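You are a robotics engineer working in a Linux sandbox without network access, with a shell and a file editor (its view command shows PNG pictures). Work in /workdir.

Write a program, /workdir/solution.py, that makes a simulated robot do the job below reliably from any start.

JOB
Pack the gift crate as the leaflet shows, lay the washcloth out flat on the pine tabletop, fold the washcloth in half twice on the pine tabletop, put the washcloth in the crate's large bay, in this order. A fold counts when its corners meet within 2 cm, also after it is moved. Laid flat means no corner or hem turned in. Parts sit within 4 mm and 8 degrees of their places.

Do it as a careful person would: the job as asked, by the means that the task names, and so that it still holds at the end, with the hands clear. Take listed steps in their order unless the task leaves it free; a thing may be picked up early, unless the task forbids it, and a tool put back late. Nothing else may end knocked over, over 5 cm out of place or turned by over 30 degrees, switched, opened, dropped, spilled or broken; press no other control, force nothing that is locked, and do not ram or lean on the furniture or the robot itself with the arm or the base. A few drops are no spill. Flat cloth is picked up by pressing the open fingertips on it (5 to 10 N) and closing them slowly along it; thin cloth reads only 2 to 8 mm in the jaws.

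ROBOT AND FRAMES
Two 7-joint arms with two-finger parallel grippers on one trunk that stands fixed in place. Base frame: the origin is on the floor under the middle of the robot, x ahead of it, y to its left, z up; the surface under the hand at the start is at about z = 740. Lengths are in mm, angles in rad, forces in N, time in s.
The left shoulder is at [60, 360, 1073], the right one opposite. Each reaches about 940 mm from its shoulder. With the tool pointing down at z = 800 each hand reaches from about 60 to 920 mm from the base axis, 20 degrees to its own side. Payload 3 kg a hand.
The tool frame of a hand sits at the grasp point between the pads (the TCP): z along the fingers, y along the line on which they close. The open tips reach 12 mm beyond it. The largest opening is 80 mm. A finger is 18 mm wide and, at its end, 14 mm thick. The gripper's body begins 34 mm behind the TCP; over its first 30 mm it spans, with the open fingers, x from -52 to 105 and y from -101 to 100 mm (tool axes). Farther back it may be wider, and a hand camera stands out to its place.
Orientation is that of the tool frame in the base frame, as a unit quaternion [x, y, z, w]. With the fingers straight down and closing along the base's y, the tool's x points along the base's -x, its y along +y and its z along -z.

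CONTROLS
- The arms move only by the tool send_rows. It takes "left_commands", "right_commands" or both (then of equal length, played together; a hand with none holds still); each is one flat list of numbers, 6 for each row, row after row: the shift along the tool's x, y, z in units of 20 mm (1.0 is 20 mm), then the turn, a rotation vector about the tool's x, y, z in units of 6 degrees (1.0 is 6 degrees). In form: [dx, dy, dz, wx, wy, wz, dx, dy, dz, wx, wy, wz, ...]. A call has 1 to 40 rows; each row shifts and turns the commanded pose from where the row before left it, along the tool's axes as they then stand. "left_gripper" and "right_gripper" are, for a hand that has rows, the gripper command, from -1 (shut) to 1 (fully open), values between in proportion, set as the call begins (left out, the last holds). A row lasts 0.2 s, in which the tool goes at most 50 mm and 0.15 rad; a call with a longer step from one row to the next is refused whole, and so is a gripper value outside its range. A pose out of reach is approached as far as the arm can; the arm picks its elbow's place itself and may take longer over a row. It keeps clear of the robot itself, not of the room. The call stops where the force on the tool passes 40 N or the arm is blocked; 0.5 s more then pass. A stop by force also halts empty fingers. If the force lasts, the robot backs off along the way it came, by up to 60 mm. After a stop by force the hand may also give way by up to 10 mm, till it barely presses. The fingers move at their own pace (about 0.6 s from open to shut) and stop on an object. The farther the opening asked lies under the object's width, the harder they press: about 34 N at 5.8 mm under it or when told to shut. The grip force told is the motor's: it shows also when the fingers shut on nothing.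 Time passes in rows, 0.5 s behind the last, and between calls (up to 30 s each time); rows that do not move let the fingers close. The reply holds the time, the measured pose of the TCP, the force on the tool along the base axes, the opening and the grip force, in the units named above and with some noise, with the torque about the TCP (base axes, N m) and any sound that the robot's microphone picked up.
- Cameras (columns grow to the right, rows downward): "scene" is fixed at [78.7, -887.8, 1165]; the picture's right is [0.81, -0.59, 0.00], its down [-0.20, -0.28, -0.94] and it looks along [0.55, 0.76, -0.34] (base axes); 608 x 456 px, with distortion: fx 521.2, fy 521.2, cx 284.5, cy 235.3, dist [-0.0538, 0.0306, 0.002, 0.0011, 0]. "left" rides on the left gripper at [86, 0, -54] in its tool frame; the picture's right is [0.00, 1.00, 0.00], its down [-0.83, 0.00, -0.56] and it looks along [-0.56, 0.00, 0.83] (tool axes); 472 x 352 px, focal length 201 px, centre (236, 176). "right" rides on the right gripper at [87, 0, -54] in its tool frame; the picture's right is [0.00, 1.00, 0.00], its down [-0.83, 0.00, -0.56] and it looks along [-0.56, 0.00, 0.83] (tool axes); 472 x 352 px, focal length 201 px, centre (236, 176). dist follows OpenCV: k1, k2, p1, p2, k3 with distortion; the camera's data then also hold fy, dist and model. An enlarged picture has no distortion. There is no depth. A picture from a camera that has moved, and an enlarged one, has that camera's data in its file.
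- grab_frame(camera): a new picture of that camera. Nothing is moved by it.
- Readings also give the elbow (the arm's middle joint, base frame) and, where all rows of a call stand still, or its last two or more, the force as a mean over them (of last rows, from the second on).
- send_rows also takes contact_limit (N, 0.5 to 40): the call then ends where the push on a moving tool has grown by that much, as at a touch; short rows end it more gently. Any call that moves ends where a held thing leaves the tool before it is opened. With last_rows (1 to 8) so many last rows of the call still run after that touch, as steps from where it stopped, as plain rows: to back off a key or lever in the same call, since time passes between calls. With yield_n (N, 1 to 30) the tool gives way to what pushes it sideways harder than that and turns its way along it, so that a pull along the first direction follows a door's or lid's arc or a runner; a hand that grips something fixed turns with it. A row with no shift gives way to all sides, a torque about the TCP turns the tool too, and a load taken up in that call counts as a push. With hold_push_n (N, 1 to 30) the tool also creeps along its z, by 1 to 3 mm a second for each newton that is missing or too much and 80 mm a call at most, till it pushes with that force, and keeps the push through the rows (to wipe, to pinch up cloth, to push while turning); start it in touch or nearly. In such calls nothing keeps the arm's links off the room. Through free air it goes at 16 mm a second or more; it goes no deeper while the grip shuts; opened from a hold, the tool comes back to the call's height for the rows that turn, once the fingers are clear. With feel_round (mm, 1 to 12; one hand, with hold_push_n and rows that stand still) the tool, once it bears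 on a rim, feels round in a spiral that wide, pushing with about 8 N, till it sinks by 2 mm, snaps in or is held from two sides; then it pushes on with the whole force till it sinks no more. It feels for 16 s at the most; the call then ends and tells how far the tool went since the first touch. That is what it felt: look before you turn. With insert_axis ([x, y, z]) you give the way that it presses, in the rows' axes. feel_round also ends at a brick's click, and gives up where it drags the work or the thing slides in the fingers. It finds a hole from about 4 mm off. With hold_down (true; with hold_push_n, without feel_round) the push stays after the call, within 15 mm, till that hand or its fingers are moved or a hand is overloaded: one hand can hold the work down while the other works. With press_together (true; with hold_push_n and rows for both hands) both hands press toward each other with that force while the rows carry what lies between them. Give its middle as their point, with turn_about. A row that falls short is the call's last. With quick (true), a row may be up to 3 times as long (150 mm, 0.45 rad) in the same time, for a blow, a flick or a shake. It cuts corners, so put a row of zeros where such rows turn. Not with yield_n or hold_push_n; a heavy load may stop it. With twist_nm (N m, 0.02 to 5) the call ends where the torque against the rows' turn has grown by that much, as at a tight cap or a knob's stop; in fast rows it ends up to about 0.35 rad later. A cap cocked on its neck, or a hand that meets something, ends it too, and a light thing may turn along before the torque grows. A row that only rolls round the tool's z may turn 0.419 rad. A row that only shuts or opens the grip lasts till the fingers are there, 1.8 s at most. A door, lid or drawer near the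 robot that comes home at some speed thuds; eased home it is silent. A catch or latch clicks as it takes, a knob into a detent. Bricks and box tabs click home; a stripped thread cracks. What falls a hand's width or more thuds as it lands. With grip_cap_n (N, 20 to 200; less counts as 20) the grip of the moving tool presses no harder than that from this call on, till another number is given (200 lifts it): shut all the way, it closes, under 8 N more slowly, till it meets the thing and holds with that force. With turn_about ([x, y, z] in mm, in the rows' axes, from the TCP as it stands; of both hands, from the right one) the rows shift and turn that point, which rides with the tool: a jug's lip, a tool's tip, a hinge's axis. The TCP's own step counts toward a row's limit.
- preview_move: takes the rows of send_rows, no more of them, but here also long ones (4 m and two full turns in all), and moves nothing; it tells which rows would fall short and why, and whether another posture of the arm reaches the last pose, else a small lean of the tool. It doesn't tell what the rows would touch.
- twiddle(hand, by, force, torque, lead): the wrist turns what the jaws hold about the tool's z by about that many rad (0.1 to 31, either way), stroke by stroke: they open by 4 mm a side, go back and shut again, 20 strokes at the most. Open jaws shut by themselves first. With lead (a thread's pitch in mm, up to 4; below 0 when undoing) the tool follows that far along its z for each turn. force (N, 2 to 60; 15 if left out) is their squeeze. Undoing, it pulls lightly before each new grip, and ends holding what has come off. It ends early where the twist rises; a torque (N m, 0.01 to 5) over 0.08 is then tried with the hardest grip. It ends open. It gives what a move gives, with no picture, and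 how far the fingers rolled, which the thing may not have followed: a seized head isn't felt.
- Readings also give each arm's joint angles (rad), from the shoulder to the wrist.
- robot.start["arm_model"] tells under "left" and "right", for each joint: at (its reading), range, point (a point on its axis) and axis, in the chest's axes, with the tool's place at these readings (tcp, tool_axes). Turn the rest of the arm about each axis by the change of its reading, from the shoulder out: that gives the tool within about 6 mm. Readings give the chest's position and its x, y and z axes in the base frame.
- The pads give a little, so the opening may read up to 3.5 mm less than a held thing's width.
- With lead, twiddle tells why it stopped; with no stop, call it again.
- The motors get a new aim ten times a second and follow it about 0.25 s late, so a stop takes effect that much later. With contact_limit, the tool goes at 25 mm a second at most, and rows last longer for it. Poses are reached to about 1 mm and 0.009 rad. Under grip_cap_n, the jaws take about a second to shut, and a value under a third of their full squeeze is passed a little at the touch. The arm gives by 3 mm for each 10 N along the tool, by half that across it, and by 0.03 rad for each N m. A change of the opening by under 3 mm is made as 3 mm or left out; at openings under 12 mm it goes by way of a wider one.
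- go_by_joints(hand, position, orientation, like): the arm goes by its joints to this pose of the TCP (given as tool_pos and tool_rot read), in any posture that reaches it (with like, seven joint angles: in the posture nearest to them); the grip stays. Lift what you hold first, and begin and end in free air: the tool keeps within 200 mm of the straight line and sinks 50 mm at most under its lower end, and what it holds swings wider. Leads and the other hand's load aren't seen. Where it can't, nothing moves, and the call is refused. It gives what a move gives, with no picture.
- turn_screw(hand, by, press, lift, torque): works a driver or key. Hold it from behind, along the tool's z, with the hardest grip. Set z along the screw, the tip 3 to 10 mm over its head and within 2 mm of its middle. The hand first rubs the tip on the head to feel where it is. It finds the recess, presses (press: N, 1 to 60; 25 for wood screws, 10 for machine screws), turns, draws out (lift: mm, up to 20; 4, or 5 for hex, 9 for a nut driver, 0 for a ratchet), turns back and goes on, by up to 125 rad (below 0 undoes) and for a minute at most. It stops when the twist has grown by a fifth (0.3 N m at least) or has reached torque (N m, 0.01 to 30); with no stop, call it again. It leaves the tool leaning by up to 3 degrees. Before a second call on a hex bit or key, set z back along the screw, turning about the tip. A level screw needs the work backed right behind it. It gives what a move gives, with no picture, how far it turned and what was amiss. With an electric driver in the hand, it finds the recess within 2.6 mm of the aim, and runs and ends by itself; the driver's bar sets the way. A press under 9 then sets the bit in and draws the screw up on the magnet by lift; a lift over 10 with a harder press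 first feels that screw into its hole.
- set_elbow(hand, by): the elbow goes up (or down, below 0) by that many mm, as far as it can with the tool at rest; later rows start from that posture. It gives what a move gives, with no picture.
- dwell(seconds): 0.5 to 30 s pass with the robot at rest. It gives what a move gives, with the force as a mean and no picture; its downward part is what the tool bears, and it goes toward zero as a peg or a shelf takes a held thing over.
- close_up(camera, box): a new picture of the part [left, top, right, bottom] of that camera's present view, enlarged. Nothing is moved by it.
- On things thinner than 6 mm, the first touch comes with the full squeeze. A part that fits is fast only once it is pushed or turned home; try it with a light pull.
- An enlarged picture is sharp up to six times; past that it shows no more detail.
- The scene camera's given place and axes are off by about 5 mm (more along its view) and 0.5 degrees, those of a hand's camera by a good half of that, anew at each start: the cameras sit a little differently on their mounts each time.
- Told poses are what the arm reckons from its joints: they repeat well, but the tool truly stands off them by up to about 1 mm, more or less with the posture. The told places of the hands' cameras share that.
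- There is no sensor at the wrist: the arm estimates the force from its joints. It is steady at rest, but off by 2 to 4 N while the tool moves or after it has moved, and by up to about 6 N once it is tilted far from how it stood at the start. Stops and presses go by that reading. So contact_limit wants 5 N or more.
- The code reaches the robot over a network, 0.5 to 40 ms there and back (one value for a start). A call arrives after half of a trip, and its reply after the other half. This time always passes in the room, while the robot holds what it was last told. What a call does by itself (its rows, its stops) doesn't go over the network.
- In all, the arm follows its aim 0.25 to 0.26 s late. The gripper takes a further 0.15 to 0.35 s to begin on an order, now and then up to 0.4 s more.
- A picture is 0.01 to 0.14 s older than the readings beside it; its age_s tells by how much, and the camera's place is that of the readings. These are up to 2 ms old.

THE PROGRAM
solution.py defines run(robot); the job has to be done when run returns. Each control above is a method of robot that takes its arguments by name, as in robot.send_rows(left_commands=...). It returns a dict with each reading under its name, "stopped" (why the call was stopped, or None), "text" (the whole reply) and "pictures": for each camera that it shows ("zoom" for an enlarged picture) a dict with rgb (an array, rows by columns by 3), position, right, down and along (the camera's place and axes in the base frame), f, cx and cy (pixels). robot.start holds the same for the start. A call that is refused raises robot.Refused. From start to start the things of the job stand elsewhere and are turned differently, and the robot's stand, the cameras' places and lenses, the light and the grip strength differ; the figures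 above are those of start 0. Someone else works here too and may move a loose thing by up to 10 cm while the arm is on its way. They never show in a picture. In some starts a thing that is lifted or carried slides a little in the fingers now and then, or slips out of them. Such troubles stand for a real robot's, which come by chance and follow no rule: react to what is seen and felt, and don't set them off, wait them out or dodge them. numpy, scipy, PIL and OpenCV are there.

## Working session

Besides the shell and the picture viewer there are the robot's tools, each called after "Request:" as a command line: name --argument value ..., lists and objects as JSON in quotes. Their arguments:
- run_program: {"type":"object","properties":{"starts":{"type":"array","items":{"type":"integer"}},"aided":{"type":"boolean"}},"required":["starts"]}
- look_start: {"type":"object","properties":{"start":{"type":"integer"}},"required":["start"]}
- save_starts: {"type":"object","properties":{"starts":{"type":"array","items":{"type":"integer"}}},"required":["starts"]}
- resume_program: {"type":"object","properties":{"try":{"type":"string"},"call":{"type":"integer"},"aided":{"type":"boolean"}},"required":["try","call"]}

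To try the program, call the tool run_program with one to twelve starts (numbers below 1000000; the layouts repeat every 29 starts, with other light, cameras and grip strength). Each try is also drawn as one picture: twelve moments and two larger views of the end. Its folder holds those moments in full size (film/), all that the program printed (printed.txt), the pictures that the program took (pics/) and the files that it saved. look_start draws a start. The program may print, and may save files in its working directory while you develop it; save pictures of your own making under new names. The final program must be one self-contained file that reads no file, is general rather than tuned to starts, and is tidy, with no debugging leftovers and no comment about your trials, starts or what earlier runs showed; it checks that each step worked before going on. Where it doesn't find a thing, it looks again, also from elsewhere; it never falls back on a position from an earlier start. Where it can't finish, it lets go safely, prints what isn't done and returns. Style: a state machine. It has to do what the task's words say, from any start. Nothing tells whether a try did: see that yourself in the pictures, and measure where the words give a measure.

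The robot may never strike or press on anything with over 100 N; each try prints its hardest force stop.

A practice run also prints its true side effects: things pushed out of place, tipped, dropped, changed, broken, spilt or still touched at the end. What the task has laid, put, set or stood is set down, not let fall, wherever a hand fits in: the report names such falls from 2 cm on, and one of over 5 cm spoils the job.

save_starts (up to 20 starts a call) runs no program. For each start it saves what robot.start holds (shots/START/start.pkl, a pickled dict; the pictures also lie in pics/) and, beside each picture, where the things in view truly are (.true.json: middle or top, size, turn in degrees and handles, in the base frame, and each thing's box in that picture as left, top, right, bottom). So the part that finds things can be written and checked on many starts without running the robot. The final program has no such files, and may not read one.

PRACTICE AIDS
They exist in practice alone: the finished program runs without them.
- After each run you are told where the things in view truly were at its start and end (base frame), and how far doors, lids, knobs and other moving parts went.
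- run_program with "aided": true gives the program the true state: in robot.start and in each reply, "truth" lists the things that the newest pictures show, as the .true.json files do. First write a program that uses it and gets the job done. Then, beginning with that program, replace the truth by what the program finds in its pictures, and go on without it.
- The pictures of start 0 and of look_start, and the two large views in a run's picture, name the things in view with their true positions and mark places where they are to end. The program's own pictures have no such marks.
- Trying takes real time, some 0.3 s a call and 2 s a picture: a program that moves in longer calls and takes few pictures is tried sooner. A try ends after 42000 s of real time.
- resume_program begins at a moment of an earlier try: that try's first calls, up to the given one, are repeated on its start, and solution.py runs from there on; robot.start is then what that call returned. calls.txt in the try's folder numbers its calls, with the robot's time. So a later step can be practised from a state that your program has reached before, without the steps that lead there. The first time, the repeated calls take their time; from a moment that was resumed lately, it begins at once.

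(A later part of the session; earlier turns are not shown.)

```bash
cd /workdir && cat src/e_scene.py src/f_pack.py
```

```text
# ---------------------------------------------------------------- what is known of the table

class Scene:
    """What has been seen so far, and the moves that keep clear of it."""
    REST_POSES = {"left": Pose(at((450, 380), 320), 0, (-14, 0)), "right": Pose(at((420, -560), 300), 20)}

    def __init__(self, arms):
        self.arms, self.parts = arms, leaflet_parts()
        self.crate = Crate(self.parts)
        self.table = self.leaflet = self.rest = None
        self.white = {hand: np.zeros(3) for hand in HANDS}
        self.calibrated = set()

    def bodies(self, but=None):
        found = [body for body in (self.table, self.leaflet, self.rest) if body]
        if self.crate.spot is not None:
            found += self.crate.solids() + self.crate.contents()
        return found + [solid for part in self.parts if part is not but and not part.packed and part.spot is not None
                        for solid in part.solids(part.spot)]

    def screens(self, hand, but=None):
        """What may hide an edge from a hand's camera."""
        loose = [part for part in self.parts if part is not but and (part.packed or part.spot is not None)]
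        return [Gripper(self.arms.pose(hand), self.arms.gap(hand))] + [
            solid for part in loose for solid in part.solids(self.crate.spot_of(part.seat) if part.packed else part.spot)]

    def travel(self, hand, goal, load=(), **options):
        """Take a hand, and the points of its load, to a pose over everything that is in the way."""
        skin = np.vstack([Gripper(None, self.arms.gap(hand)).skin(), np.reshape(load, (-1, 3))])
        bodies = self.bodies(but=options.pop("but", None))
        for _ in range(4):      # the arm may fall a little short on the way and still reach the goal
            way = route(self.arms.pose(hand), goal, skin, bodies) if bodies else [goal]
            stopped = self.arms.move({hand: way}, **options)
            if stopped != "out of reach":
                break
        if stopped:
            raise Trouble(f"the {hand} hand was stopped on its way: {stopped}")

    def park(self, hand):
        if np.linalg.norm(self.arms.pose(hand).pos - self.REST_POSES[hand].pos) > 20:
            self.travel(hand, self.REST_POSES[hand])
            self.arms.relax(hand)

    def view_of(self, hand, points, turn, distance, pitch=0.0, aside=(0.0, 0.0)):
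        """Go and take a picture of the points; `turn` is the hand's yaw from the direction of its arm."""
        target = np.mean(points, 0) + np.r_[aside, 0.0]
        yaw = bearing(target - SHOULDER[hand]) + (turn if hand == "right" else -turn)
        self.park(other(hand))
        self.travel(hand, viewing_pose(hand, target, yaw, distance, pitch), gap=80, rest=1)
        return self.arms.look(hand, points)

    def find_crate(self):
        """Look over the table from one place after another until the insert shows."""
        grid = Grid((330, -480), (960, 380), 2.0)
        self.park("left")
        for xy in ((620, -120), (690, -20), (540, -220), (690, -260), (540, 20)):
            self.travel("right", Pose(at(xy, 340)), gap=80)
            self.arms.relax("right")
            view = self.arms.look("right")
            spot = self.crate.find(view, grid)
            if spot is not None:
                self.crate.spot = spot
                return view
        raise Trouble("the crate is nowhere to be seen")

    def calibrate(self, hand):
        """Learn how the hand's camera sits on its mount, and what white looks like to it."""
        views, screens = [], []
        for turn, distance, aside in ((-30, 220, (-30, 50)), (0, 200, (0, -110)), (90, 220, (-110, 0)),
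                                      (180, 200, (-20, 60)), (180, 220, (-30, -100))):
            aside = np.multiply(aside, (1, 1 if hand == "right" else -1))
            views.append(self.view_of(hand, self.crate.insert_hull(), turn, distance, aside=aside))
            screens.append(self.screens(hand))
        spot, mount, share = self.crate.calibrate(views, screens)
        if share < 0.6:
            raise Trouble("the pictures of the crate do not agree")
        seam = placed(strokes([(98, -85, Crate.INSERT), (98, 85, Crate.INSERT)]), spot)
        insert = np.median([view.sample(seam, tones(view)).reshape(-1, 3) for view in views], (0, 1))
        self.white[hand] = insert * [0, 1, 1] + [0.0, -0.05, 0.1]       # the insert is a little warmer than white
        self.crate.spot, self.arms.mount[hand] = spot, mount
        self.calibrated.add(hand)

    def find_bounds(self, views):
        """The table's edges and the leaflet, from where the pine ends."""
        x, y = self.crate.spot[:2]
        views = views + [self.view_of("right", rectangle((x + 110, y + 20), (200, 200), TABLE_Z), 75, 320)]
        palettes = [colours(view, self.white["right"]) for view in views]

        def edge(low, high, axis, sign, colour="pine", slant=None):
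            grid = Grid(low, high, 2.0)
            points = grid.level(0.0)
            if slant:
                points[..., 2] += (points[..., 0] - slant) / Leaflet.SLANT
            shown = mosaic(views, [np.ones_like(palette[colour]) for palette in palettes], points)
            share = mosaic(views, [palette[colour] for palette in palettes], points).sum(1 - axis)
            seen = shown.sum(1 - axis) > 10
            places = np.moveaxis(grid.xy, axis, 0)[seen, 0, axis]
            place, rise = border(places, sign * share[seen] / shown.sum(1 - axis)[seen]) if seen.any() else (0, 0)
            if rise < 0.15:
                raise Trouble("an edge of the table or the leaflet does not show")
            return place

        near = edge((x - 350, y - 300), (x - 120, y + 400), 0, 1)
        right = edge((near + 20, y - 520), (near + 330, y - 200), 1, 1)
        left = edge((near + 20, y + 300), (near + 450, y + 650), 1, -1)
        foot = edge((x + 90, right + 50), (x + 330, right + 230), 0, -1)
        end = edge((foot + 25, right + 300), (foot + 70, right + 600), 1, -1, "white", foot)
        self.table, self.leaflet = Table(near, right, left), Leaflet(foot, end)

    def sight_left_edge(self):
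        """Measure the table's left edge closely, since the fingers will work right beside it."""
        self.park("left")
        line = strokes([at((self.table.near + ahead, self.table.left), -2.0) for ahead in (20, 380)], 10.0)
        view = self.arms.look("left", line[:, 0], 20.0)
        shift, _ = fit_outline([(view, tones(view), line)], lambda trial, _, own: own + (0, trial[0], 0), [0.0], (10, 4, 2), 10.0)
        self.table.left += shift[0]

    def sight_crate(self, hand, reach=4.0, load=()):
        """Measure the crate anew from where the hand is; returns whether it stands within `reach` of where it stood."""
        view = self.arms.look(hand, self.crate.insert_hull())
        spot, share = self.crate.measure(view, lambda part: self.screens(hand, but=part) + list(load), reach)
        if share > 0.45:
            self.crate.spot = spot
        return share > 0.45

    def floors(self, grid, part):
        """The heights at which a loose part may stand, each with where on the grid."""
        points = grid.level(0.0)
        own = own_frame(points, self.crate.spot)[..., :2]
        beside = self.table.holds(grid.xy) & (box_distance(own, Crate.HALF) > 5) & (self.leaflet.distance(points) > 0)
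        if isinstance(part, Divider):
            return [(part.REST, beside), (Crate.INSERT + 3, box_distance(own - (96, 0), (45, 70)) < 0)]
        sunk = np.any([box_distance(own - middle, half, rounding) < 9 - min(part.half)
                       for middle, half, rounding in self.crate.pockets()], 0)
        return [(0.0, beside), (Crate.FLOOR, box_distance(own - Crate.BAY, Crate.BAY_HALF) < -5), (part.seat[3], sunk),
                (Crate.INSERT, (box_distance(own - (98, 0), (60, 98)) < 0) & ~sunk)]

    def survey(self, beside=-245.0):
        """Two pictures of the table to one side of the crate, and the grid that they cover."""
        middle = self.crate.spot[:2] + (-20, beside)
        area = np.vstack([rectangle(middle, (215, 135), TABLE_Z + height) for height in (0, 50)])
        views = [self.view_of("right", area, 80 * (beside < 0), 340, -15, (aside, 0)) for aside in (60, -70)]
        return views, Grid(middle - (290, 200), middle + (290, 200), 2.0)

    def find_parts(self):
        """Look for the loose parts to the crate's right, in it and to its left, till all are found beyond doubt."""
        best = {part: (0.6, None) for part in self.parts if not part.packed}
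        last = next(iter(best)).spot
        for beside in sorted((-245.0, 0.0, 240.0), key=lambda y: y if last is None else abs(self.crate.spot[1] + y - last[1])):
            views, grid = self.survey(beside)
            palettes = [colours(view, self.white["right"]) for view in views]
            for part in [part for part in best if best[part][0] < 1]:
                far = 0.0 if part.spot is None else np.linalg.norm(grid.xy - part.spot[:2], axis=-1)
                for floor, allowed in self.floors(grid, part):
                    score, spot = part.find(views, palettes, grid, floor, allowed * (1 - 0.35 * ramp(far, 110, 150)))
                    if score > best[part][0]:
                        spot, share = part.measure(views, spot)
                        best[part] = max(best[part], (min(score, share / 0.3), spot), key=lambda found: found[0])
            if all(score >= 1 for score, _ in best.values()):
                break
        for part, (_, spot) in best.items():
            if spot is None:
                raise Trouble(f"the {part.name} is nowhere to be seen")
            part.spot = spot


# ---------------------------------------------------------------- packing the crate

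class Packer:
    """The steps that bring one part after another to its seat."""
    GRIP_N, SQUEEZE = 30, 6.5       # jaws told to shut all the way would shoot a slipping ball off
    SEARCH = [np.zeros(2)] * 2 + [radius * heading(angle) for radius, step in ((1.3, 90), (2.5, 45))
                                  for angle in range(0, 360, step)]
    WAITING_PLACE = np.r_[Crate.BAY, 0.0, Crate.FLOOR]

    def __init__(self, scene):
        self.scene, self.arms, self.crate = scene, scene.arms, scene.crate
        self.move = self.hold = None
        self.doubted = None     # the part for whose sake the crate was last looked for anew

    def next_part(self):
        return next((part for part in self.scene.parts if not part.packed), None)

    def plan(self):
        """Choose hand and grip; a part that no grip can both take and seat is stood in the large bay first."""
        part = self.next_part()
        bodies = self.scene.bodies(but=part)
        self.move = (Transfer.best(part, self.crate, part.seat, bodies)
                     or Transfer.best(part, self.crate, self.WAITING_PLACE, bodies))
        if not self.move:
            raise Trouble(f"no grip fits the {part.name}")
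        self.scene.park(other(self.move.hand))

    def sight_part(self):
        """Measure the part anew from just above it."""
        part, hand = self.move.part, self.move.hand
        view = self.arms.look(hand, placed(part.hull(15.0), part.spot))
        spot, share = part.measure([view], part.spot, self.scene.screens(hand, but=part), (7.0, 4.0, 2.0, 1.2))
        moved = np.linalg.norm(spot[:2] - part.spot[:2]) + abs(spot[2] - part.spot[2]) / 3
        if moved > 8 or share < 0.25 or part.shows_at(view, colours(view, self.scene.white[hand]), spot) < 0.25:
            raise Trouble(f"the {part.name} is not where it was")
        part.spot = spot

    def take_pose(self):
        part, yaw = self.move.part, self.move.take.yaw
        if len(part.yaws) > 1:
            yaw += wrap(part.spot[2] - yaw, 90)
        return grip_pose(part, part.spot, yaw, self.move.pitch)

    def pick(self):
        part, hand, arms = self.move.part, self.move.hand, self.arms
        above = self.take_pose().raised_to(part.spot[3] + part.height + 32)
        self.scene.travel(hand, above, gap=self.move.width + Transfer.TAKE_PLAY, rest=1)
        self.sight_part()
        if isinstance(part, Divider):
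            self.scene.rest = Solid(np.r_[part.spot[:3], 0.0], (0, 0), (70, 20), 19.0)
        take = self.take_pose()
        if arms.move({hand: [take.raised_to(part.spot[3] + part.height + 20), take]}, step=5, contact_limit=9):
            raise Trouble(f"the fingers met something above the {part.name}")
        arms.wait(hand, gap=self.move.width - self.SQUEEZE, grip_cap_n=self.GRIP_N)
        self.hold = Hold(Hold.of(part.spot, take).rot, Hold.of(part.spot, arms.pose(hand)).pos * [1, 0, 1])
        self.check_grip()

    def holding(self):
        return self.hold is not None and -4.5 < self.arms.gap(self.move.hand) - self.move.width < 3.0

    def check_grip(self):
        if not self.holding():
            raise Trouble(f"the {self.move.part.name} is not in the jaws")

    def held(self, points):
        """Points of the held part in the base frame."""
        return self.arms.pose(self.move.hand).place(self.hold.in_tool(points))

    def held_spot(self):
        foot, ahead = self.held([(0, 0, 0), (1, 0, 0)])
        return np.r_[foot[:2], bearing(ahead - foot), foot[2] - TABLE_Z]

    def pose_over(self, spot, height, like):
        """The pose near `like` that holds the part upright over the spot, with its foot at this height."""
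        yaw = bearing((like.rot @ self.hold.rot)[:, 0])
        if len(self.move.part.yaws) > 1:
            yaw += wrap(spot[2] - yaw, 180)
        return self.hold.pose_for(np.r_[spot[:2], yaw, height], like.yaw)

    def seat_pose(self, height, offset=(0.0, 0.0)):
        return self.pose_over(self.crate.spot_of(self.move.seat + np.r_[offset, 0.0, 0.0]), height, self.move.leave)

    def carry_to(self, pose):
        part = self.move.part
        self.scene.travel(self.move.hand, pose, self.hold.in_tool(part.hull()), but=part, step=30, rest=1)
        self.check_grip()

    def carry(self):
        part, hand = self.move.part, self.move.hand
        self.arms.move({hand: self.arms.pose(hand).shifted(UP * 22)}, step=11)
        self.check_grip()
        if isinstance(part, Divider):
            self.sight_divider()
        self.carry_to(self.seat_pose(Crate.RIM + 16))
        if not self.scene.sight_crate(hand, load=part.solids(self.held_spot())) and part is not self.doubted:
            self.doubted = part
            raise Trouble("the crate does not show where it was")

    def sight_divider(self):
        """Its slot leaves it a millimetre, so see how it sits in the jaws, with one end over the white insert."""
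        part, hand = self.move.part, self.move.hand
        side = np.sign(self.hold.rot[0, 0])
        self.carry_to(self.seat_pose(Crate.RIM + 16, np.multiply(part.detour, (1, np.sign(heading(self.move.leave.yaw)[1])))))
        view = self.arms.look(hand, self.held(rectangle((side * (part.half[0] - 6), 0), (18, 9), part.SHOULDER)))
        along, across = part.end_offset(view, self.held, side)
        turn = side * across / (part.half[0] - part.grip_aside)
        self.hold = self.hold.slid((along / 2, -side * part.grip_aside * turn, 0.0), np.degrees(turn))

    def lower(self, pose):
        """Feel down toward the pose; returns how high the part's foot then is."""
        self.arms.move({self.move.hand: pose}, step=3, contact_limit=8)
        return self.held_spot()[3]

    def insert(self):
        part, hand, seat = self.move.part, self.move.hand, self.move.seat
        hover = (part.mouth if seat is part.seat else seat[3]) + 12
        for attempt, offset in enumerate(self.SEARCH):
            self.arms.move({hand: self.seat_pose(hover, offset)}, step=8)
            depth = self.lower(self.seat_pose(seat[3] - 6, offset))
            self.check_grip()
            if depth < seat[3] - 4:
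                break       # nothing is under it
            if depth < seat[3] + (8.5 if attempt else 2):       # it may have slid down in the jaws
                self.release()
                part.spot, part.packed = self.crate.spot_of(seat), seat is part.seat
                return
            if isinstance(part, Divider) and 14 < depth < Crate.INSERT - 5:
                break       # one end has caught and turned it in the jaws
            hover = depth + 12
        raise Trouble(f"the {part.name} does not go in")

    def release(self):
        part, hand = self.move.part, self.move.hand
        self.arms.wait(hand, gap=max(self.move.width + Transfer.LEAVE_PLAY, 13.0))
        self.hold = None
        self.arms.move({hand: self.arms.pose(hand).shifted(UP * (part.height - part.grip_height + 32))}, step=15)

    def put_back(self):
        """Stand what the hand still holds where it was taken from, and lift the hand clear."""
        if self.move is None:
            return
        part, hand = self.move.part, self.move.hand
        try:
            if self.holding():
                self.carry_to(self.pose_over(part.spot, part.spot[3] + 30, self.move.take))
                self.lower(self.pose_over(part.spot, part.spot[3] - 8, self.move.take))
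        finally:
            if self.hold is not None:
                if self.holding():
                    self.lower(self.arms.pose(hand).raised_to(part.grip_height - 4))
                part.spot = np.r_[self.held_spot()[:3], part.spot[3]]
                self.release()
            self.move = None

    def check_seats(self):
        """See that every packed part stands in its seat; one that does not counts as loose again."""
        scene = self.scene
        area = np.vstack([self.crate.insert_hull(), self.crate.insert_hull() + UP * 60])
        views = [scene.view_of("right", area, turn, 240) for turn in (170, 20)]
        scene.sight_crate("right", 7.0)
        palettes = [colours(view, scene.white["right"]) for view in views]
        for part in scene.parts:
            seat = self.crate.spot_of(part.seat)
            part.packed = max(part.shows_at(view, palette, seat) for view, palette in zip(views, palettes)) > 0.3
        if self.next_part():
            raise Trouble(f"the {self.next_part().name} is not in its seat")
```

```bash
cd /workdir && cat src/i_job.py; cat dev/hook.py dev/v1.py
```

```text
# ---------------------------------------------------------------- the state machine

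class Job:
    """Each state is a method that returns the next state. Trouble in one leads to its recovery, a few times at most."""
    STEPS = "pack the crate", "lay the washcloth flat", "fold it once", "fold it twice", "put it in the bay"

    def __init__(self, robot):
        self.robot, self.arms = robot, Arms(robot)
        self.scene = Scene(self.arms)
        self.packer, self.folder = Packer(self.scene), Folder(self.scene)
        self.shape = None       # the washcloth as last seen
        self.steps_done = 0
        self.troubles = collections.Counter()

    def run(self):
        recovery = {
            self.find_crate: (self.find_crate, 5), self.find_parts: (self.find_crate, 3),
            self.pick: (self.put_back, 14), self.carry: (self.put_back, 12), self.insert: (self.put_back, 10),
            self.put_back: (self.find_crate, 5), self.check_crate: (self.find_crate, 3),
            self.spread: (self.free_hands, 16), self.shake_out: (self.free_hands, 6),
        }
        state = self.find_crate
        while state:
            try:
                state = state()
            except (Trouble, self.robot.Refused) as trouble:
                print(f"{state.__name__}: {trouble}")
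                self.troubles[state] += 1
                fallback, most = recovery.get(state, (self.free_hands, 4))
                state = fallback if self.troubles[state] <= most else self.give_up
        undone = self.STEPS[self.steps_done:]
        print("Not done: " + ", ".join(undone) if undone else "The job is done.")

    def find_crate(self):
        scene = self.scene
        views = [scene.find_crate(), self.arms.look("left")]
        if scene.table is None:
            scene.calibrate("right")
            scene.find_bounds(views + scene.survey()[0])
        else:
            scene.view_of("right", scene.crate.insert_hull(), 0, 220)
            if not scene.sight_crate("right", 7.0):
                raise Trouble("the crate does not show clearly")
        if "left" not in scene.calibrated:
            scene.calibrate("left")
            scene.sight_left_edge()
        return self.find_parts

    def find_parts(self):
        self.scene.find_parts()
        return self.pick

    def pick(self):
        self.packer.plan()
        self.packer.pick()
        return self.carry

    def carry(self):
        self.packer.carry()
        return self.insert

    def insert(self):
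        self.packer.insert()
        return self.pick if self.packer.next_part() else self.check_crate

    def put_back(self):
        self.packer.put_back()
        return self.find_crate

    def confirm(self, step, worked=True):
        """Count the step as done, and those after it as still to do."""
        self.steps_done = self.STEPS.index(step) + bool(worked)
        if not worked:
            raise Trouble(f"it did not work to {step}")

    def check_crate(self):
        self.packer.check_seats()
        self.confirm("pack the crate")
        self.scene.park("right")
        return self.spread

    def spread(self):
        self.steps_done = 1
        self.folder.spread(self.shape or self.folder.survey())
        self.shape = self.folder.smooth()
        self.confirm("lay the washcloth flat", self.shape.is_flat())
        return self.fold_once

    def fold_once(self):
        self.folder.fold_once(self.shape)
        self.shape = self.folder.survey(6.0)
        self.confirm("fold it once", self.shape.is_strip())
        return self.fold_twice

    def fold_twice(self):
        self.folder.fold_twice(self.shape)
        self.shape = self.folder.survey(15.0)
        self.confirm("fold it twice", self.shape.is_packet())
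        return self.stow

    def stow(self):
        self.folder.stow(self.shape)
        self.shape = self.folder.view_bay()
        self.confirm("put it in the bay", self.shape.is_packet(8.0) and self.folder.in_bay(self.shape))
        return self.finish

    def free_hands(self):
        """Let go of the washcloth and go on from the shape that it has; after two failures on one shape, begin anew."""
        self.folder.let_go()
        self.shape = self.folder.survey(6.0)
        if self.shape.is_flat():
            self.confirm("lay the washcloth flat")
            return self.fold_once
        if self.shape.line[:, 1].min() < self.folder.crate_side() - 20:
            return self.shake_out
        if self.steps_done == 3 and self.shape.is_strip() and self.troubles[self.fold_twice] % 2:
            return self.fold_twice
        if self.steps_done == 4 and self.shape.is_packet() and self.troubles[self.stow] % 2:
            return self.stow
        laid_ends = self.folder.laid_ends
        hopeful = self.troubles[self.spread] % 2 and (laid_ends is None or self.shape.shows_whole_hem(laid_ends))
        return self.spread if hopeful or not self.shape.is_crumpled() else self.shake_out

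    def shake_out(self):
        self.steps_done = 1
        self.shape = self.folder.shake_out(self.shape)
        self.troubles[self.spread] += self.troubles[self.spread] % 2
        return self.spread

    def give_up(self):
        with contextlib.suppress(Trouble, self.robot.Refused):
            self.folder.let_go() if self.steps_done else self.packer.put_back()
        return self.finish

    def finish(self):
        for hand in HANDS:
            with contextlib.suppress(Trouble, self.robot.Refused):
                self.scene.park(hand)


def run(robot):
    Job(robot).run()

np.set_printoptions(precision=1,suppress=True,linewidth=170,legacy='1.25')
import functools,traceback
def _wrap(cls,name,after=None,before=None):
    f=getattr(cls,name)
    @functools.wraps(f)
    def g(s,*a,**k):
        if before: before(s,*a)
        r=f(s,*a,**k)
        if after: after(s,r,*a)
        return r
    setattr(cls,name,g)
def side(R,c,r=190):
    v=View(R.start['pictures']['scene']); px=v.pixels(c); s=r*v.f/np.linalg.norm(c-v.pos)
    try: R.close_up(camera='scene',box=[int(max(0,px[0]-s)),int(max(0,px[1]-s*.75)),int(min(607,px[0]+s)),int(min(455,px[1]+s*.75))])
    except R.Refused: pass
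_O=[]
def cloth_log(R,tag,pic=True):
    t=R.truth.get('washcloth')
    if not t: return
    if pic: side(R,np.array(t['centre']),170); t=R.truth['washcloth']
    c=np.array(t['own_corners'])
    if tag=='FOLD1' or not _O:
        o=np.argsort(c[:,1]); _O[:]=sorted(o[:2],key=lambda i:c[i,2])+sorted(o[2:],key=lambda i:-c[i,2])
    c=c[_O]; I=lambda a:str(np.round(a).astype(int).tolist()).replace(' ','')
    if tag=='FOLD1': print(tag,I(c[1]-c[0]),I(c[2]-c[3]),'top',t['top_z']-740)
    elif tag=='FLAT': print(tag,t['lies_open'],t['top_z']-740)
    else: print(tag,I(c[1:]-c[0]),'max %.0f'%np.linalg.norm(c[:,None,:2]-c[:,:2],axis=2).max(),'top',t['top_z']-740)
_wrap(Packer,'plan',lambda s,r:print('PLAN',s.move.part.name,s.move.hand,s.move.pitch,s.move.width,round(s.move.take.yaw),round(s.move.leave.yaw),s.move.seat is s.move.part.seat))
_wrap(Packer,'lower',lambda s,r,*a:print('DEPTH',s.move.part.name,round(r,1)))
_wrap(Part,'measure',lambda s,r,*a:print('  meas',s.name,a[1],r[0],round(r[1],2)))
_wrap(Part,'shows_at',lambda s,r,*a:print('  shows',s.name,round(float(r),2)))
_wrap(Crate,'measure',lambda s,r,*a:print('  crate',r[0],round(r[1],2)))
_wrap(Crate,'calibrate',lambda s,r,*a:print('CAL',r[0],r[1][:3],np.degrees(r[1][3:]),round(r[2],2)))
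_wrap(Divider,'end_offset',lambda s,r,*a:print('END',r))
_wrap(Scene,'sight_left_edge',lambda s,r,*a:print('BOUNDS',np.array(list(vars(s.table).values())+list(vars(s.leaflet).values()))))
_wrap(Cloth,'survey',lambda s,r,*a:print('SHAPE %.2f'%(r.area/SIDE**2),r.sides().round(),r.misses(r.quad()).round()))
_wrap(Cloth,'corner_at',lambda s,r,*a:print('  corner',r))
_wrap(Folder,"view_bay",lambda s,r,*a:print("INBAY %.2f"%(r.area/SIDE**2),r.sides().round(),r.misses(r.quad()).round(),s.in_bay(r)))
_wrap(Cloth,'check_hold',before=lambda s,hands,*a:print('HOLD',[s.arms.gap(h) for h in hands]))
_wrap(Cloth,'grip_faces',before=lambda s,x,n:n==4 and cloth_log(s.arms.robot,'TWIST',False))
_wrap(Job,'confirm',before=lambda s,step,*a:Job.STEPS.index(step) and cloth_log(s.robot,(0,'FLAT','FOLD1','FOLD2','BAY')[Job.STEPS.index(step)]))
def variant(J,n): pass
def run(robot):
    try:
        J=Job(Tracer(robot)); variant(J,_start_no()); J.run()
    except Exception: print('CRASH',traceback.format_exc())
    finally: print('CPU',round(_tm.process_time())); _pad()
def cloth_only(J):
    def skip():
        for p in J.scene.parts: p.packed=True
        J.confirm("pack the crate"); J.scene.park("right"); return J.spread
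    skip.__name__='skip'; J.find_parts=skip
def fail_once(J,name):
    f=getattr(J,name); done=[]
    def g():
        r=f()
        if done: return r
        done.append(1); print('FORCED',name); J.shape=J.folder.survey(6.0); return J.shake_out
    g.__name__=name; setattr(J,name,g)
def time_limit(J,t):
    f=J.free_hands
    def free_hands(): return J.give_up if J.arms.now['time']>t else f()
    J.free_hands=free_hands
def variant(J,n):
    cloth_only(J); time_limit(J,480)
    v={112:'A stow',131:'DR stow',73:'AR fold_twice',125:'D stow',58:'AR stow',117:'D stow',128:'DR stow',122:'A stow',121:'DR fold_once',118:'AR',124:'A fold_once',126:'DR stow'}[n].split(); print('VARIANT',v)
    if v[1:]: fail_once(J,v[1])
    if 'D' in v[0]: Folder.shake_yaw=lambda s,y:y+180 if y<-60 else y-180
    if 'R' in v[0]:
        Folder.FLIP_SHIFT=-1.0; gf=Cloth.grip_faces
        def g(s,x,n):
            gf(s,x,n)
            if n==4:
                s.lead({'left':[Pose(at((x,s.table.left+5),25),0,(0,-75)),Pose(at((x,s.table.left-15),42),0,(0,-45))]},step=15)
                s.arms.wait('left',2,gap=24); s.arms.wait('left',gap=0); s.check_hold(['left'],8.7); cloth_log(s.arms.robot,'REGRIP')
        Cloth.grip_faces=g
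```

```bash
cd /workdir && cat src/g_shape.py src/h_cloth.py
```

```text
# ---------------------------------------------------------------- seeing the washcloth

SIDE = 297.0        # of the washcloth


def fit_line(points):
    """A point on the line through the points, its direction from the first to the last, and their scatter."""
    middle = points.mean(0)
    _, spread, axes = np.linalg.svd(points - middle, full_matrices=False)
    return middle, axes[0] * np.sign(axes[0] @ (points[-1] - points[0]) or 1.0), spread[1] / np.sqrt(len(points))


def crossing(a, b):
    return a[0] + a[1] * np.linalg.lstsq(np.column_stack([a[1], -b[1]]), b[0] - a[0], rcond=None)[0][0]


class Corner:
    """A tip of the outline. `flaw` is small for a corner of the cloth that lies free, large for the end of a crease."""

    def __init__(self, shape, index, arm=34):
        before, after = (fit_line(shape.line.take(index + side * np.arange(5, arm), 0, mode="wrap")) for side in (-1, 1))
        self.angle = (bearing(before[1]) - bearing(after[1])) % 360
        self.inward = bearing(after[1]) + self.angle / 2
        blunt = np.linalg.norm(shape.line - crossing(before, after), axis=1).min()
        self.tip = crossing(before, after) if blunt < 5 else shape.line[index]
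        fan = self.tip + np.arange(14, 40, 2.0)[:, None, None] * heading(self.inward + np.linspace(-25, 25, 9)).T
        uneven = shape.grid.read(shape.shade, fan).std()
        self.flaw = abs(self.angle - 90) / 15 + (before[2] + after[2]) / 0.8 + blunt / 2 + uneven / 0.03


class Shape:
    """The washcloth's outline on the table, counter-clockwise in steps of a millimetre."""
    CREASE_END = 156.0      # the bluntest angle that a crease makes with a hem

    def __init__(self, view, white, grid, height=3.0):
        points = grid.level(height)
        purple = view.sample(points, colours(view, white)["purple"]) * view.shows(points)
        labels, count = ndimage.label(ndimage.gaussian_filter(purple, 1.0) > 0.5)
        sizes = np.bincount(labels.ravel())[1:] * grid.step ** 2
        if not count or sizes.max() < 0.05 * SIDE ** 2:
            raise Trouble("the washcloth is not to be seen")
        mask = ndimage.binary_fill_holes(labels == 1 + np.argmax(sizes))
        self.grid, self.shade = grid, view.sample(points, tones(view, 1.5)[..., 0])
        self.area, self.middle = mask.sum() * grid.step ** 2, grid.xy[mask].mean(0)
        line = grid.to_table(cv2.findContours(np.uint8(mask), cv2.RETR_EXTERNAL, cv2.CHAIN_APPROX_NONE)[0][0][:, 0])
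        line = ndimage.gaussian_filter1d(line, 1.5, axis=0, mode="wrap")
        run = np.r_[0.0, np.cumsum(np.linalg.norm(np.diff(line, axis=0), axis=1))]
        self.line = np.column_stack([np.interp(np.arange(run[-1]), run, column) for column in line.T])

    def corners(self, bluntest=140.0):
        """The tips of the outline, in its order."""
        bulge = np.roll(self.line, -14, 0) - self.line, np.roll(self.line, 14, 0) - self.line
        angle = np.degrees(np.arctan2(bulge[1][:, 1], bulge[1][:, 0]) - np.arctan2(bulge[0][:, 1], bulge[0][:, 0])) % 360
        tips = (angle < bluntest) & (angle == ndimage.minimum_filter1d(angle, 51, mode="wrap"))
        return [Corner(self, index) for index in np.flatnonzero(tips)]

    def quad(self):
        """The four corners of straight sides laid along the outline: near right, far right, far left, near left."""
        box = cv2.boxPoints(cv2.minAreaRect(np.float32(self.line))).astype(float)
        box = box[np.argsort([bearing(corner - box.mean(0)) for corner in box])]
        sides = []
        for a, b in zip(box, np.roll(box, -1, 0)):
            marks = np.linspace(a, b, 50)[6:-6]
            sides.append(fit_line(self.line[np.linalg.norm(self.line - marks[:, None], axis=2).argmin(1)]))
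        return np.array([crossing(sides[k - 1], sides[k]) for k in range(4)])

    def misses(self, points):
        """How far the points lie from the outline."""
        return np.linalg.norm(self.line - np.asarray(points)[:, None], axis=2).min(1)

    def corner_near(self, xy, fussiness=0.0):
        """The nearest tip, where each unit of its flaw counts as so many millimetres."""
        return min(self.corners(), key=lambda corner: np.linalg.norm(corner.tip - xy) + fussiness * corner.flaw, default=None)

    def tips(self):
        """The corners of the quad, each moved onto the outline's own tip if there is one close by."""
        found = [(xy, self.corner_near(xy)) for xy in self.quad()]
        return np.array([corner.tip if corner and np.linalg.norm(corner.tip - xy) < 16 else xy for xy, corner in found])

    def sides(self):
        """The lengths of the right, far, left and near side."""
        return np.linalg.norm(np.roll(self.quad(), -1, 0) - self.quad(), axis=1)

    def is_crumpled(self):
        return self.area < 0.6 * SIDE ** 2

    def is_open(self):
        """Whether all four corners are out, though there may still be a ridge."""
        return self.area > 0.85 * SIDE ** 2 and self.misses(self.quad()).max() < 17

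    def is_oblong(self, depth, width, least, most, blunt=13.0):
        """Whether it has four corners, and sides that differ from these by no less and no more than told."""
        over = self.sides() - (depth, width, depth, width)
        return (self.misses(self.quad()).max() < blunt and least < over.min() and over.max() < most
                and abs(self.area - depth * width) < 0.035 * SIDE ** 2)

    def is_flat(self):
        return self.is_oblong(SIDE, SIDE, -11, 15)

    def is_strip(self):
        return self.is_oblong(SIDE / 2, SIDE, -26, 13, 19)      # the crease's ends may curl up

    def is_packet(self, play=0.0):
        return self.is_oblong(SIDE / 2, SIDE / 2, -20 - play, 17 + play, 15 + play)

    def best_pair(self, cost, bluntest=140.0):
        """The two tips for the right hand and the left that cost least. Little cloth should lie beyond their line."""
        def total(pair):
            right, left = pair
            span, facing = np.linalg.norm(left.tip - right.tip), bearing(left.tip - right.tip) - 90
            beyond = np.max((self.line - right.tip) @ heading(facing))
            return cost(right, left, span) + min(right.flaw, 7.0) + min(left.flaw, 7.0) + beyond / 20 + abs(wrap(facing)) / 60

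        pairs = list(itertools.permutations(self.corners(bluntest), 2))
        if not pairs:
            raise Trouble("no two corners of the washcloth show")
        return min(pairs, key=total)

    def slack_hem(self):
        """The likeliest ends of one hem in a heap, best with the right hand's end the outermost on that side."""
        return self.best_pair(lambda right, left, span: min(right.tip[1] - self.line[:, 1].min(), 60.0) / 10
                              + 20 * (not 130 < span < SIDE + 20))

    def taut_hem(self, failed):
        """Two tips about a hem's length apart, other than the `failed` ones. Even a crease's end brings more out."""
        def cost(right, left, span):
            again = bool(failed) and all(np.linalg.norm(corner.tip - xy) < 75 for corner, xy in zip((right, left), failed))
            return max((SIDE - span) / 6, (span - SIDE) / 12) + 8 * again + 20 * (span > SIDE + 50)

        return self.best_pair(cost, self.CREASE_END)

    def pair_near(self, places):
        """The two tips that lie about at these places, and about as far apart."""
        def cost(right, left, span):
            return (np.linalg.norm([right.tip, left.tip] - places, axis=1).sum() / 25
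                    + abs(span - np.linalg.norm(places[1] - places[0])) / 12)

        return self.best_pair(cost, self.CREASE_END)

    def shows_whole_hem(self, failed):
        right, left = self.taut_hem(failed)
        return abs(np.linalg.norm(left.tip - right.tip) - SIDE) < 30 and self.area > 0.42 * SIDE ** 2


# ---------------------------------------------------------------- handling the washcloth

class Cloth:
    """The ways of looking at the washcloth, pushing it about and taking hold of it."""
    LEANS = sorted(itertools.product(range(-45, 46, 5), repeat=2), key=np.linalg.norm)
    SIGNS = {"right": -1, "left": 1}
    OVERHANG = 31.0     # beyond the table's left edge, for a grip on its two faces

    def __init__(self, scene):
        self.scene, self.arms, self.crate = scene, scene.arms, scene.crate
        skin = Gripper(None, 60).skin()
        self.body = skin[skin[:, 2] <= -34]

    @property
    def table(self):
        return self.scene.table

    def room(self, pose):
        return clearance(pose.place(self.body), self.scene.bodies()).min()

    def stance(self, hand, xy, height, yaw, level=False):
        """The most upright pose in reach that keeps the hand's body clear, or None; `level` keeps both tips as high."""
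        poses = (Pose(at(xy, height), yaw, heading(yaw) * pitch + heading(yaw + 90) * roll)
                 for pitch, roll in self.LEANS if not (level and roll))
        return next((pose for pose in poses if reach_left(hand, pose) >= 0 and self.room(pose) > 7), None)

    def lead(self, paths, **options):
        """Move the hands along their paths, all the way."""
        if any(pose is None for path in paths.values() for pose in path):
            raise Trouble("the washcloth is out of reach")
        stopped = self.arms.move(paths, **options)
        if stopped:
            raise Trouble(f"a move with the washcloth fell short: {stopped}")

    def approach(self, poses, gap):
        """Bring the hands over everything and down to these poses."""
        skin, bodies = Gripper(None, 80).skin(), self.scene.bodies()

        def way(hand, pose):
            now = self.arms.pose(hand).raised_to(max(100.0, self.arms.height(hand)))
            return [now] + route(now, pose.raised_to(100), skin, bodies)

        self.lead({hand: way(hand, pose) if pose else [None] for hand, pose in poses.items()}, gap=gap)
        self.lead({hand: [pose.shifted(UP * 25), pose] for hand, pose in poses.items()}, step=[46, 20])

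    def look_from(self, xy, height):
        """Put the left hand's camera straight above the place."""
        now, pose = self.arms.pose("left"), Pose(at(xy, height), 0, (-14, 0))
        pose = pose.shifted(-(pose.rot @ CAMERA)[:2])
        pose = leaned_to_reach("left", pose.shifted((max(0.0, 420 - pose.pos[0]), 0)))
        self.lead({"left": [now.raised_to(max(130.0, self.arms.height("left"))), pose]}, gap=80, rest=1)
        self.arms.relax("left")

    def outline(self, low, high, height=3.0):
        view = self.arms.look("left", rectangle((low + high) / 2, (high - low) / 2, TABLE_Z + height))
        return Shape(view, self.scene.white["left"], Grid(low, high, np.max(high - low) / 450), height)

    def survey(self, height=3.0):
        """Find the washcloth, from more than one place if need be, and take its outline from above."""
        table, trouble = self.table, None
        grid = Grid((table.near - 80, table.right), (table.near + 620, table.left + 80), 2.0)
        for ahead, aside in ((140, 200), (300, 200), (140, 480)):
            self.look_from((table.near + ahead, table.left - aside), 320)
            try:
                line = Shape(self.arms.look("left"), self.scene.white["left"], grid, height).line
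                return self.outline(line.min(0) - 25, line.max(0) + 25, height)
            except Trouble as unseen:
                trouble = unseen
        raise trouble

    def corner_at(self, xy, height):
        """Measure a corner that is about here from straight above."""
        self.look_from(xy, 190)
        corner = self.outline(np.subtract(xy, 110), np.add(xy, 110), height).corner_near(xy)
        if corner is None or np.linalg.norm(corner.tip - xy) > 40:
            raise Trouble("the washcloth's corner is not where it should be")
        return corner.tip

    def slide(self, start, end, yaw=0.0, turn=0.0, gap=80, height=21.0):
        """Press on the cloth with the left fingertips and slide it over the table."""
        pose = self.stance("left", start, height, yaw, level=True) or Pose(at(start, height), yaw)
        self.approach({"left": pose}, gap)
        self.arms.wait("left", 4, hold_push_n=7)
        pose = self.arms.pose("left")
        self.lead({"left": [Pose(np.r_[end, pose.pos[2]], yaw + turn, heading(yaw + turn) * (pose.lean @ heading(yaw)))]},
                  step=14, hold_push_n=7)

    def pinch(self, poses, gap, push, rows=4):
        """Press the open fingertips down and close them on the cloth."""
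        self.approach(poses, gap)
        self.arms.wait(list(poses), rows, hold_push_n=push)
        if self.arms.wait(list(poses), hold_push_n=push, gap=0, grip_cap_n=200):
            self.arms.wait(list(poses), gap=0)      # a stop halts the fingers halfway
        self.check_hold(poses)

    def holds(self, hand, least=1.0):
        return least < self.arms.gap(hand) < 27

    def check_hold(self, hands, least=1.0):
        for hand in hands:
            if not self.holds(hand, least):
                raise Trouble(f"the {hand} hand has no proper hold of the washcloth")

    def grip_faces(self, x, layers):
        """Take what hangs over the table's left edge between the left jaws, one above and one below."""
        grip = Pose(at((x, self.table.left + TIP + 5), 2.0 * layers), 0, (0, -90))
        beside = grip.shifted((0, 34))
        while reach_left("left", beside) < 0 and beside.pos[0] > x - 100:
            beside = beside.shifted((-10, 0))
        over = Pose(beside.pos + (0, -10, 150), 0, (0, -45))
        self.lead({"left": [over, beside.shifted(UP * 60), beside, grip.shifted((0, 10))]}, step=[46, 46, 30, 20], gap=80)
        if self.arms.move({"left": grip}, step=5, contact_limit=9):
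            self.arms.move({"left": self.arms.pose("left").shifted((0, 5))})
        self.arms.wait("left", gap=0, grip_cap_n=200)
        self.check_hold(["left"], 2.5 * layers - 1.3)

    def withdraw(self, hands):
        """Open the hands and take them clear."""
        self.arms.wait(hands, 2, gap=60)
        back = {hand: self.arms.pose(hand).shifted(-30 * self.arms.pose(hand).rot[:, 2]) for hand in hands}
        self.arms.move({hand: [pose, pose.raised_to(max(160.0, pose.pos[2] - TABLE_Z))] for hand, pose in back.items()})
        if "right" in hands:
            self.scene.park("right")
        elif self.holds("right"):
            self.arms.move({"left": self.arms.pose("left").shifted((0, 120))})

    def let_go(self):
        """Lower what the hands still hold onto the table, and take them clear."""
        holding = [hand for hand in HANDS if self.holds(hand) and self.arms.height(hand) > 70]
        if len(holding) < 2:
            self.withdraw([hand for hand in HANDS if hand not in holding])
        if holding:
            aside = 0.0 if "right" in holding else self.table.left - 200 - self.arms.pose("left").pos[1]
            over = {hand: self.arms.pose(hand).raised_to(max(250.0, self.arms.height(hand))) for hand in holding}
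            ahead = max(self.table.near + 150, 560.0)
            self.arms.move({hand: [pose, pose.shifted((0, aside)),
< truncated lines 283-290 >
...= 28.0        # from a corner's tip to the pinch
    GRIP_FROM_CORNER = 60.0
    FARTHEST = 830.0    # the x that the left hand reaches on the table
    FLIP_SHIFT = -6.0
    FLIP = ((122, 45, -75), (80, 92, -50), (25, 150, -10), (-45, 190, 25), (-100, 222, 38), (-100, 223, 38),
            (-50, 175, 30), (10, 138, 10), (-75, 100, 25), (-122, 55, 30), (-136, 35, 30))
    STOW = ((-115, 195, -45), (-110, 160, -45), (-50, 120, -45), (5, 95, -45), (30, 72, -45), (42, 57, -45))

    def __init__(self, scene):
        super().__init__(scene)
        self.laid_ends = None   # where the hands last left what they took for a hem; None while it lies in a heap
        self.twist = 0.0        # how far the packet has still to be turned before it is stowed

    def crate_side(self):
        return placed(rectangle((0, 0), Crate.HALF, 0.0), self.crate.spot)[:, 1].max()

    def lane(self):
        """The line along which both hands lay the cloth down: as far from the crate as the right hand's reach allows."""
        far = max(self.table.near, 370) + SIDE
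        lanes = self.table.left - np.arange(175.0, 206.0, 10.0)
        return next((y for y in lanes if self.stance("right", (far, y - 120), 25, 90)), lanes[-1])

    def abreast(self, stops, lane, span, yaws):
        """Paths for the two hands, side by side through the stops (x, height)."""
        return {hand: [self.stance(hand, (x, lane + sign * span / 2), height, yaws[hand]) for x, height in stops]
                for hand, sign in self.SIGNS.items()}

    def farthest(self, x, y, height, yaw):
        """The largest x up to the given one that the right hand reaches."""
        return next((x - back for back in range(0, 200, 10) if self.stance("right", (x - back, y), height, yaw)), x)

    def release(self, hands, gap, sweep):
        self.arms.wait(hands, 2, gap=gap)
        poses = {hand: leaned_to_reach(hand, self.arms.pose(hand).shifted(sweep), 20) for hand in hands}
        dips = {hand: UP * 0.6 * gap * abs(pose.rot[2, 1]) for hand, pose in poses.items()}     # of the lower fingertip
        self.arms.move({hand: [self.arms.pose(hand).shifted(dips[hand] / 2), pose.shifted(dips[hand]), pose.raised_to(160)]
                        for hand, pose in poses.items()}, step=[15, 15, 40])
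        self.scene.park("right")

    def corner_grip(self, hand, corner):
        """The pose that straddles a corner, and the yaw with which the hand then lays it down as a far corner."""
        liked, low_high = (100, -150)[hand == "left"], yaw_range(hand, corner.tip)
        for yaw in sorted(allowed_yaws(hand, corner.tip, corner.inward, 180), key=lambda yaw: abs(yaw - liked)):
            pose = self.stance(hand, corner.tip + self.INSET * heading(corner.inward), 18, yaw, level=True)
            last = yaw + wrap(-135 * self.SIGNS[hand] - corner.inward)
            if pose and low_high[0] < last < low_high[1]:
                return pose, last
        return None, None

    def shake_out(self, shape):
        """Let the cloth hang from its trailing tip and lay it down again, till it has hung from one corner alone."""
        begin = np.array([max(self.table.near + 60, 400), self.crate_side() + 90])
        end = np.array([min(begin[0] + 290, self.FARTHEST - 20), self.table.left - 50])
        held = shape.middle
        for _ in range(4):
            corners = sorted((corner for corner in shape.corners() if corner.tip[1] > self.crate_side() + 35),
                             key=lambda corner: 12 * min(corner.flaw, 7.0) - np.linalg.norm(corner.tip - held))
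            grips = [self.corner_grip("left", corner) for corner in corners]
            pose, yaw = next((grip for grip in grips if grip[0]), (self.stance("left", shape.middle, 36, -90), -90))
            self.pinch({"left": pose}, 66, 6, 12)
            path = [self.stance("left", begin + (end - begin) * share, height, yaw)
                    for share, height in ((0.3, 420), (0, 420), (0.8, 80), (1, 50))]
            self.lead({"left": [pose.raised_to(240)] + path}, step=[36, 36, 25, 28, 20])
            single, held = self.arms.gap("left") < 5, end
            self.release(["left"], 80, (8, 8, 25))
            shape = self.survey()
            if single and np.linalg.norm(shape.line - end, axis=1).max() > 1.1 * SIDE:
                break
        self.laid_ends = []
        return shape

    def is_handy(self, right, left, span, abreast):
        """Whether the ends lie so far apart, and so far abreast, and the right hand reaches its own."""
        apart = left.tip - right.tip
        return np.linalg.norm(apart) > span and apart[1] > abreast and self.corner_grip("right", right)[0] is not None

    def offer_hem(self, shape):
        """Choose a hem and arrange it so that each hand can take one end; returns the ends."""
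        heap, crumpled = self.laid_ends is None, shape.is_crumpled()
        right, left = shape.slack_hem() if heap else shape.taut_hem(self.laid_ends)
        ahead, aside, best_facing = (200, 180, -20) if crumpled else (110, 140, -45)
        middle = np.array([max(self.table.near + ahead, 450), self.table.left - aside])
        for _ in range(4):
            facing = wrap(bearing(left.tip - right.tip) - 90)
            if abs(facing + 30) <= 70 and (crumpled or self.is_handy(right, left, 240, 90)):
                break
            turn = np.clip(wrap(best_facing - facing), -100, 100)
            self.slide(shape.middle, middle, -turn / 2 - 45, turn)
            places = middle + ([right.tip, left.tip] - shape.middle) @ about_z(turn)[:2, :2].T
            shape = self.survey()
            right, left = shape.pair_near(places)
        if crumpled and not self.is_handy(right, left, 0.9 * SIDE, 110):
            handy = np.array([max(self.table.near + 50, 400), self.crate_side() + 76])
            yaw = min(allowed_yaws("left", right.tip, right.inward, 180), key=lambda yaw: abs(yaw + 60))
            self.slide(right.tip + 26 * heading(right.inward), handy, yaw, -115 - yaw, gap=4)
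            shape, tip = self.survey(), handy + self.INSET * heading(-115)
            if heap:
                right, left = shape.corner_near(tip), shape.corner_near(left.tip, 40)
            else:
                right, left = shape.pair_near(np.array([tip, tip + SIDE * unit(left.tip - tip)]))
        if not self.is_handy(right, left, 200, 30):
            raise Trouble("the hands cannot both get at the hem")
        return right, left

    def take_hem(self, shape):
        """Pinch both ends of a hem; returns the yaws with which the hands hold it across the table."""
        right, left = self.offer_hem(shape)
        (right_pose, right_yaw), (left_pose, left_yaw) = self.corner_grip("right", right), self.corner_grip("left", left)
        if left_pose is None:
            self.laid_ends = [right.tip, left.tip]
        self.pinch({"left": left_pose}, 66, 5)
        aside = np.r_[15 * heading(bearing(left.tip - right.tip) + 100), 30]        # room for the other arm
        self.arms.move({"left": Pose(left_pose.pos + aside, left_pose.yaw, left_pose.lean + (0, -28))})
        self.pinch({"right": right_pose}, 64, 5)
        return {"right": right_yaw, "left": left_yaw}

    def span(self):
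        return np.linalg.norm(self.arms.pose("left").pos - self.arms.pose("right").pos)

    def spread(self, shape):
        """Lift the cloth by one hem till it hangs free, and lay it down moving away from the robot."""
        yaws, lane, near = self.take_hem(shape), self.lane(), self.table.near
        slack, taut = (self.abreast([(max(near + 60, 420), 335)], lane, span, yaws)
                       for span in (min(self.span(), SIDE - 70), SIDE - 45))
        self.lead({hand: [self.arms.pose(hand).raised_to(130)] + slack[hand] for hand in HANDS}, step=36)
        self.arms.move({hand: taut[hand][0] or slack[hand] for hand in HANDS}, step=4, contact_limit=8)
        self.check_hold(HANDS)
        span = self.span() - 4
        end = self.farthest(max(near, 410) + SIDE, lane - span / 2, 52, yaws["right"])
        begin = max(end - 350, near - 60, 360)
        stops = (begin, 325), (begin, 300), (begin + 40, 230), (end - 90, 75), (end - 20, 62), (end, 52)
        self.lead(self.abreast(stops, lane, span, yaws), step=[20, 8, 25, 25, 22, 15])
        self.laid_ends = [self.arms.pose(hand).pos[:2] for hand in self.SIGNS]
        self.release(HANDS, 80, (10, 0, 25))

    def smooth(self):
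        """Draw the cloth out by its far hem till it lies flat and wholly on the table; returns its outline."""
        shape = self.survey()
        for _ in range(3):
            if shape.is_crumpled() and shape.line[:, 0].min() > self.table.near + 5:
                break
            far, rolled = shape.quad()[1:3].mean(0), SIDE - shape.sides()[[0, 2]].min()
            ahead = max(np.clip(3 * rolled - 20, 25, 70), self.table.near + 20 + SIDE - far[0])
            aside = np.clip(0.0, self.crate_side() + 12 - shape.line[:, 1].min(), self.table.left - 8 - shape.line[:, 1].max())
            self.slide(far - (45, 0), (min(far[0] + ahead - 45, self.FARTHEST), far[1] + aside))
            shape = self.survey()
            if shape.is_flat() and self.table.holds(shape.line).all() or not shape.is_open():
                break
        if shape.is_open():
            self.laid_ends = []
        return shape

    def fold_once(self, shape):
        """Lift the flat cloth by the ends of its middle line, so that the halves hang together, and lay it down."""
        tips, near = shape.tips(), self.table.near
        halves = np.linalg.norm(tips[[1, 2]] - tips[[0, 3]], axis=1) / 2 + 2
        for _ in range(3):
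            ends = [tips[far] + unit(tips[close] - tips[far]) * half for (close, far), half in zip(((0, 1), (3, 2)), halves)]
            across = unit(ends[1] - ends[0])
            places = {"right": ends[0] + 36 * across, "left": ends[1] - 36 * across}
            yaws = {"right": bearing(across), "left": bearing(across) - 180}
            back = next((back for back in range(0, 140, 10)
                         if self.stance("right", places["right"] - (back, 0), 20, yaws["right"], level=True)), 140)
            if not back:
                break
            start = tips[[0, 3]].mean(0) + (max(45, near + back + 25 - tips[0, 0]), 0)
            self.slide(start, start - (back + 5, 0))
            tips = self.survey().tips()
        self.pinch({hand: self.stance(hand, places[hand], 20, yaws[hand], level=True) for hand in HANDS}, 46, 7)
        lane, span, yaws = self.lane(), np.linalg.norm(places["left"] - places["right"]), {"right": 90, "left": -90}
        end = self.farthest(max(near + 175, 590), lane - span / 2, 34, 90)
        begin = max(end - 230, near - 40, 365)
        graze = (145, 118) if begin > near - 30 else (115, 95)
        stops = (begin, 165), (begin + 10, graze[0]), (begin + 90, graze[1]), (end - 35, 48), (end, 34)
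        paths = self.abreast(stops, lane, span, yaws)
        self.lead({hand: [self.arms.pose(hand).raised_to(150), paths[hand][0]] for hand in HANDS}, step=22, rest=3)
        self.lead({hand: paths[hand][1:] for hand in HANDS}, step=18)
        self.release(HANDS, 40, (45, 0, 4))

    def fold_twice(self, shape):
        """Take the strip's left end by its faces and turn it over onto the right end."""
        right, _, _, left = shape.tips()
        edge, half = self.table.left + self.OVERHANG, np.linalg.norm(left - right) / 2
        x = np.clip(left[0], max(self.table.near + 18, 410), max(self.table.near + 18, 470))
        for _ in range(3):
            skew = bearing(left - right) - 90
            self.slide(left + 65 * heading(skew) - 80 * heading(skew + 90), (x + 65, edge - 80), skew - 90, -skew, 60, 26)
            right, left = self.corner_at((x, edge - 2 * half), 6.0), self.corner_at((x, edge), 0.0)
            if abs(left[1] - edge) < 8 and abs(left[0] - right[0]) < 15:
                break
        x = left[0] + self.GRIP_FROM_CORNER
        self.grip_faces(x, 2)
        shares = np.interp([aside for aside, _, _ in self.FLIP], (-122, 122), (1, 0))
        path = [Pose(at((x + (right[0] - left[0] + self.FLIP_SHIFT) * share, right[1] + SIDE / 2 + aside), height), 0, (0, lean))
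                for share, (aside, height, lean) in zip(shares, self.FLIP)]
        self.lead({"left": [self.cleared(pose) for pose in path]}, step=20)
        self.arms.wait("left", gap=30)
        pose, self.twist = self.arms.pose("left"), -90.0
        self.arms.move({"left": [self.cleared(pose.shifted((0, -25, 12))), Pose(pose.pos + (0, -25, 130))]}, step=[10, 40])

    def cleared(self, pose):
        """The pose, raised as far as the hand's body needs to pass the crate."""
        bodies = self.crate.solids() + self.crate.contents()
        while clearance(pose.place(self.body), bodies).min() < 2:
            pose = pose.shifted(UP * 3)
        return pose

    def stow(self, shape):
        """Turn the packet's open side over the table's edge, take it there, and draw it over the crate's wall into the bay."""
        quad, edge = shape.quad(), self.table.left + self.OVERHANG
        skew = bearing(quad[3] - quad[0]) - 90
        x, half = max(quad[0, 0], self.table.near + 28), SIDE / 4
        start = quad[0] + half * (heading(skew) + heading(skew + 90))
        self.slide(start, (x + half, edge - half), skew, self.twist - skew, 50, 36)
        self.twist = 0.0
        corner = self.corner_at((x, edge), 8.0)
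        if abs(corner[1] - edge) > 7:
            self.slide(corner + (half, -half), (corner[0] + half, edge - half), -90, 0, 50, 36)
            corner = self.corner_at((corner[0], edge), 8.0)
        x = corner[0] + self.GRIP_FROM_CORNER
        self.grip_faces(x, 4)
        rise = [Pose(at((x, self.table.left + aside), height), 0, (0, lean))
                for aside, height, lean in ((10, 60, -85), (-20, 130, -75), (-100, 195, -70))]
        yaw, along = self.crate.spot[2], Crate.BAY[0] + self.GRIP_FROM_CORNER - half
        path = [Pose(placed((along, aside, height), self.crate.spot), yaw, heading(yaw + 90) * lean)
                for aside, height, lean in self.STOW]
        self.lead({"left": rise + path[:1]}, step=25, rest=3)
        self.lead({"left": path[1:]}, step=16)
        self.arms.wait("left", gap=30)
        pose, aside = self.arms.pose("left"), np.r_[heading(yaw + 90), 0]
        self.arms.move({"left": [pose.shifted(20 * aside + 14 * UP), pose.shifted(35 * aside + 45 * UP),
                                 Pose(pose.pos + 35 * aside + 130 * UP, 0, (-14, 0))]}, step=[10, 15, 40])

    def view_bay(self):
        bay = placed(np.r_[Crate.BAY, 0.0], self.crate.spot)[:2]
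        self.look_from(bay, 260)
        self.scene.sight_crate("left", 7.0)
        return self.outline(bay - 170, bay + 170, 22.0)

    def in_bay(self, shape):
        own = own_frame(np.pad(shape.line, ((0, 0), (0, 1))), self.crate.spot)[:, :2]
        return box_distance(own - Crate.BAY, Crate.BAY_HALF).max() < 4
```

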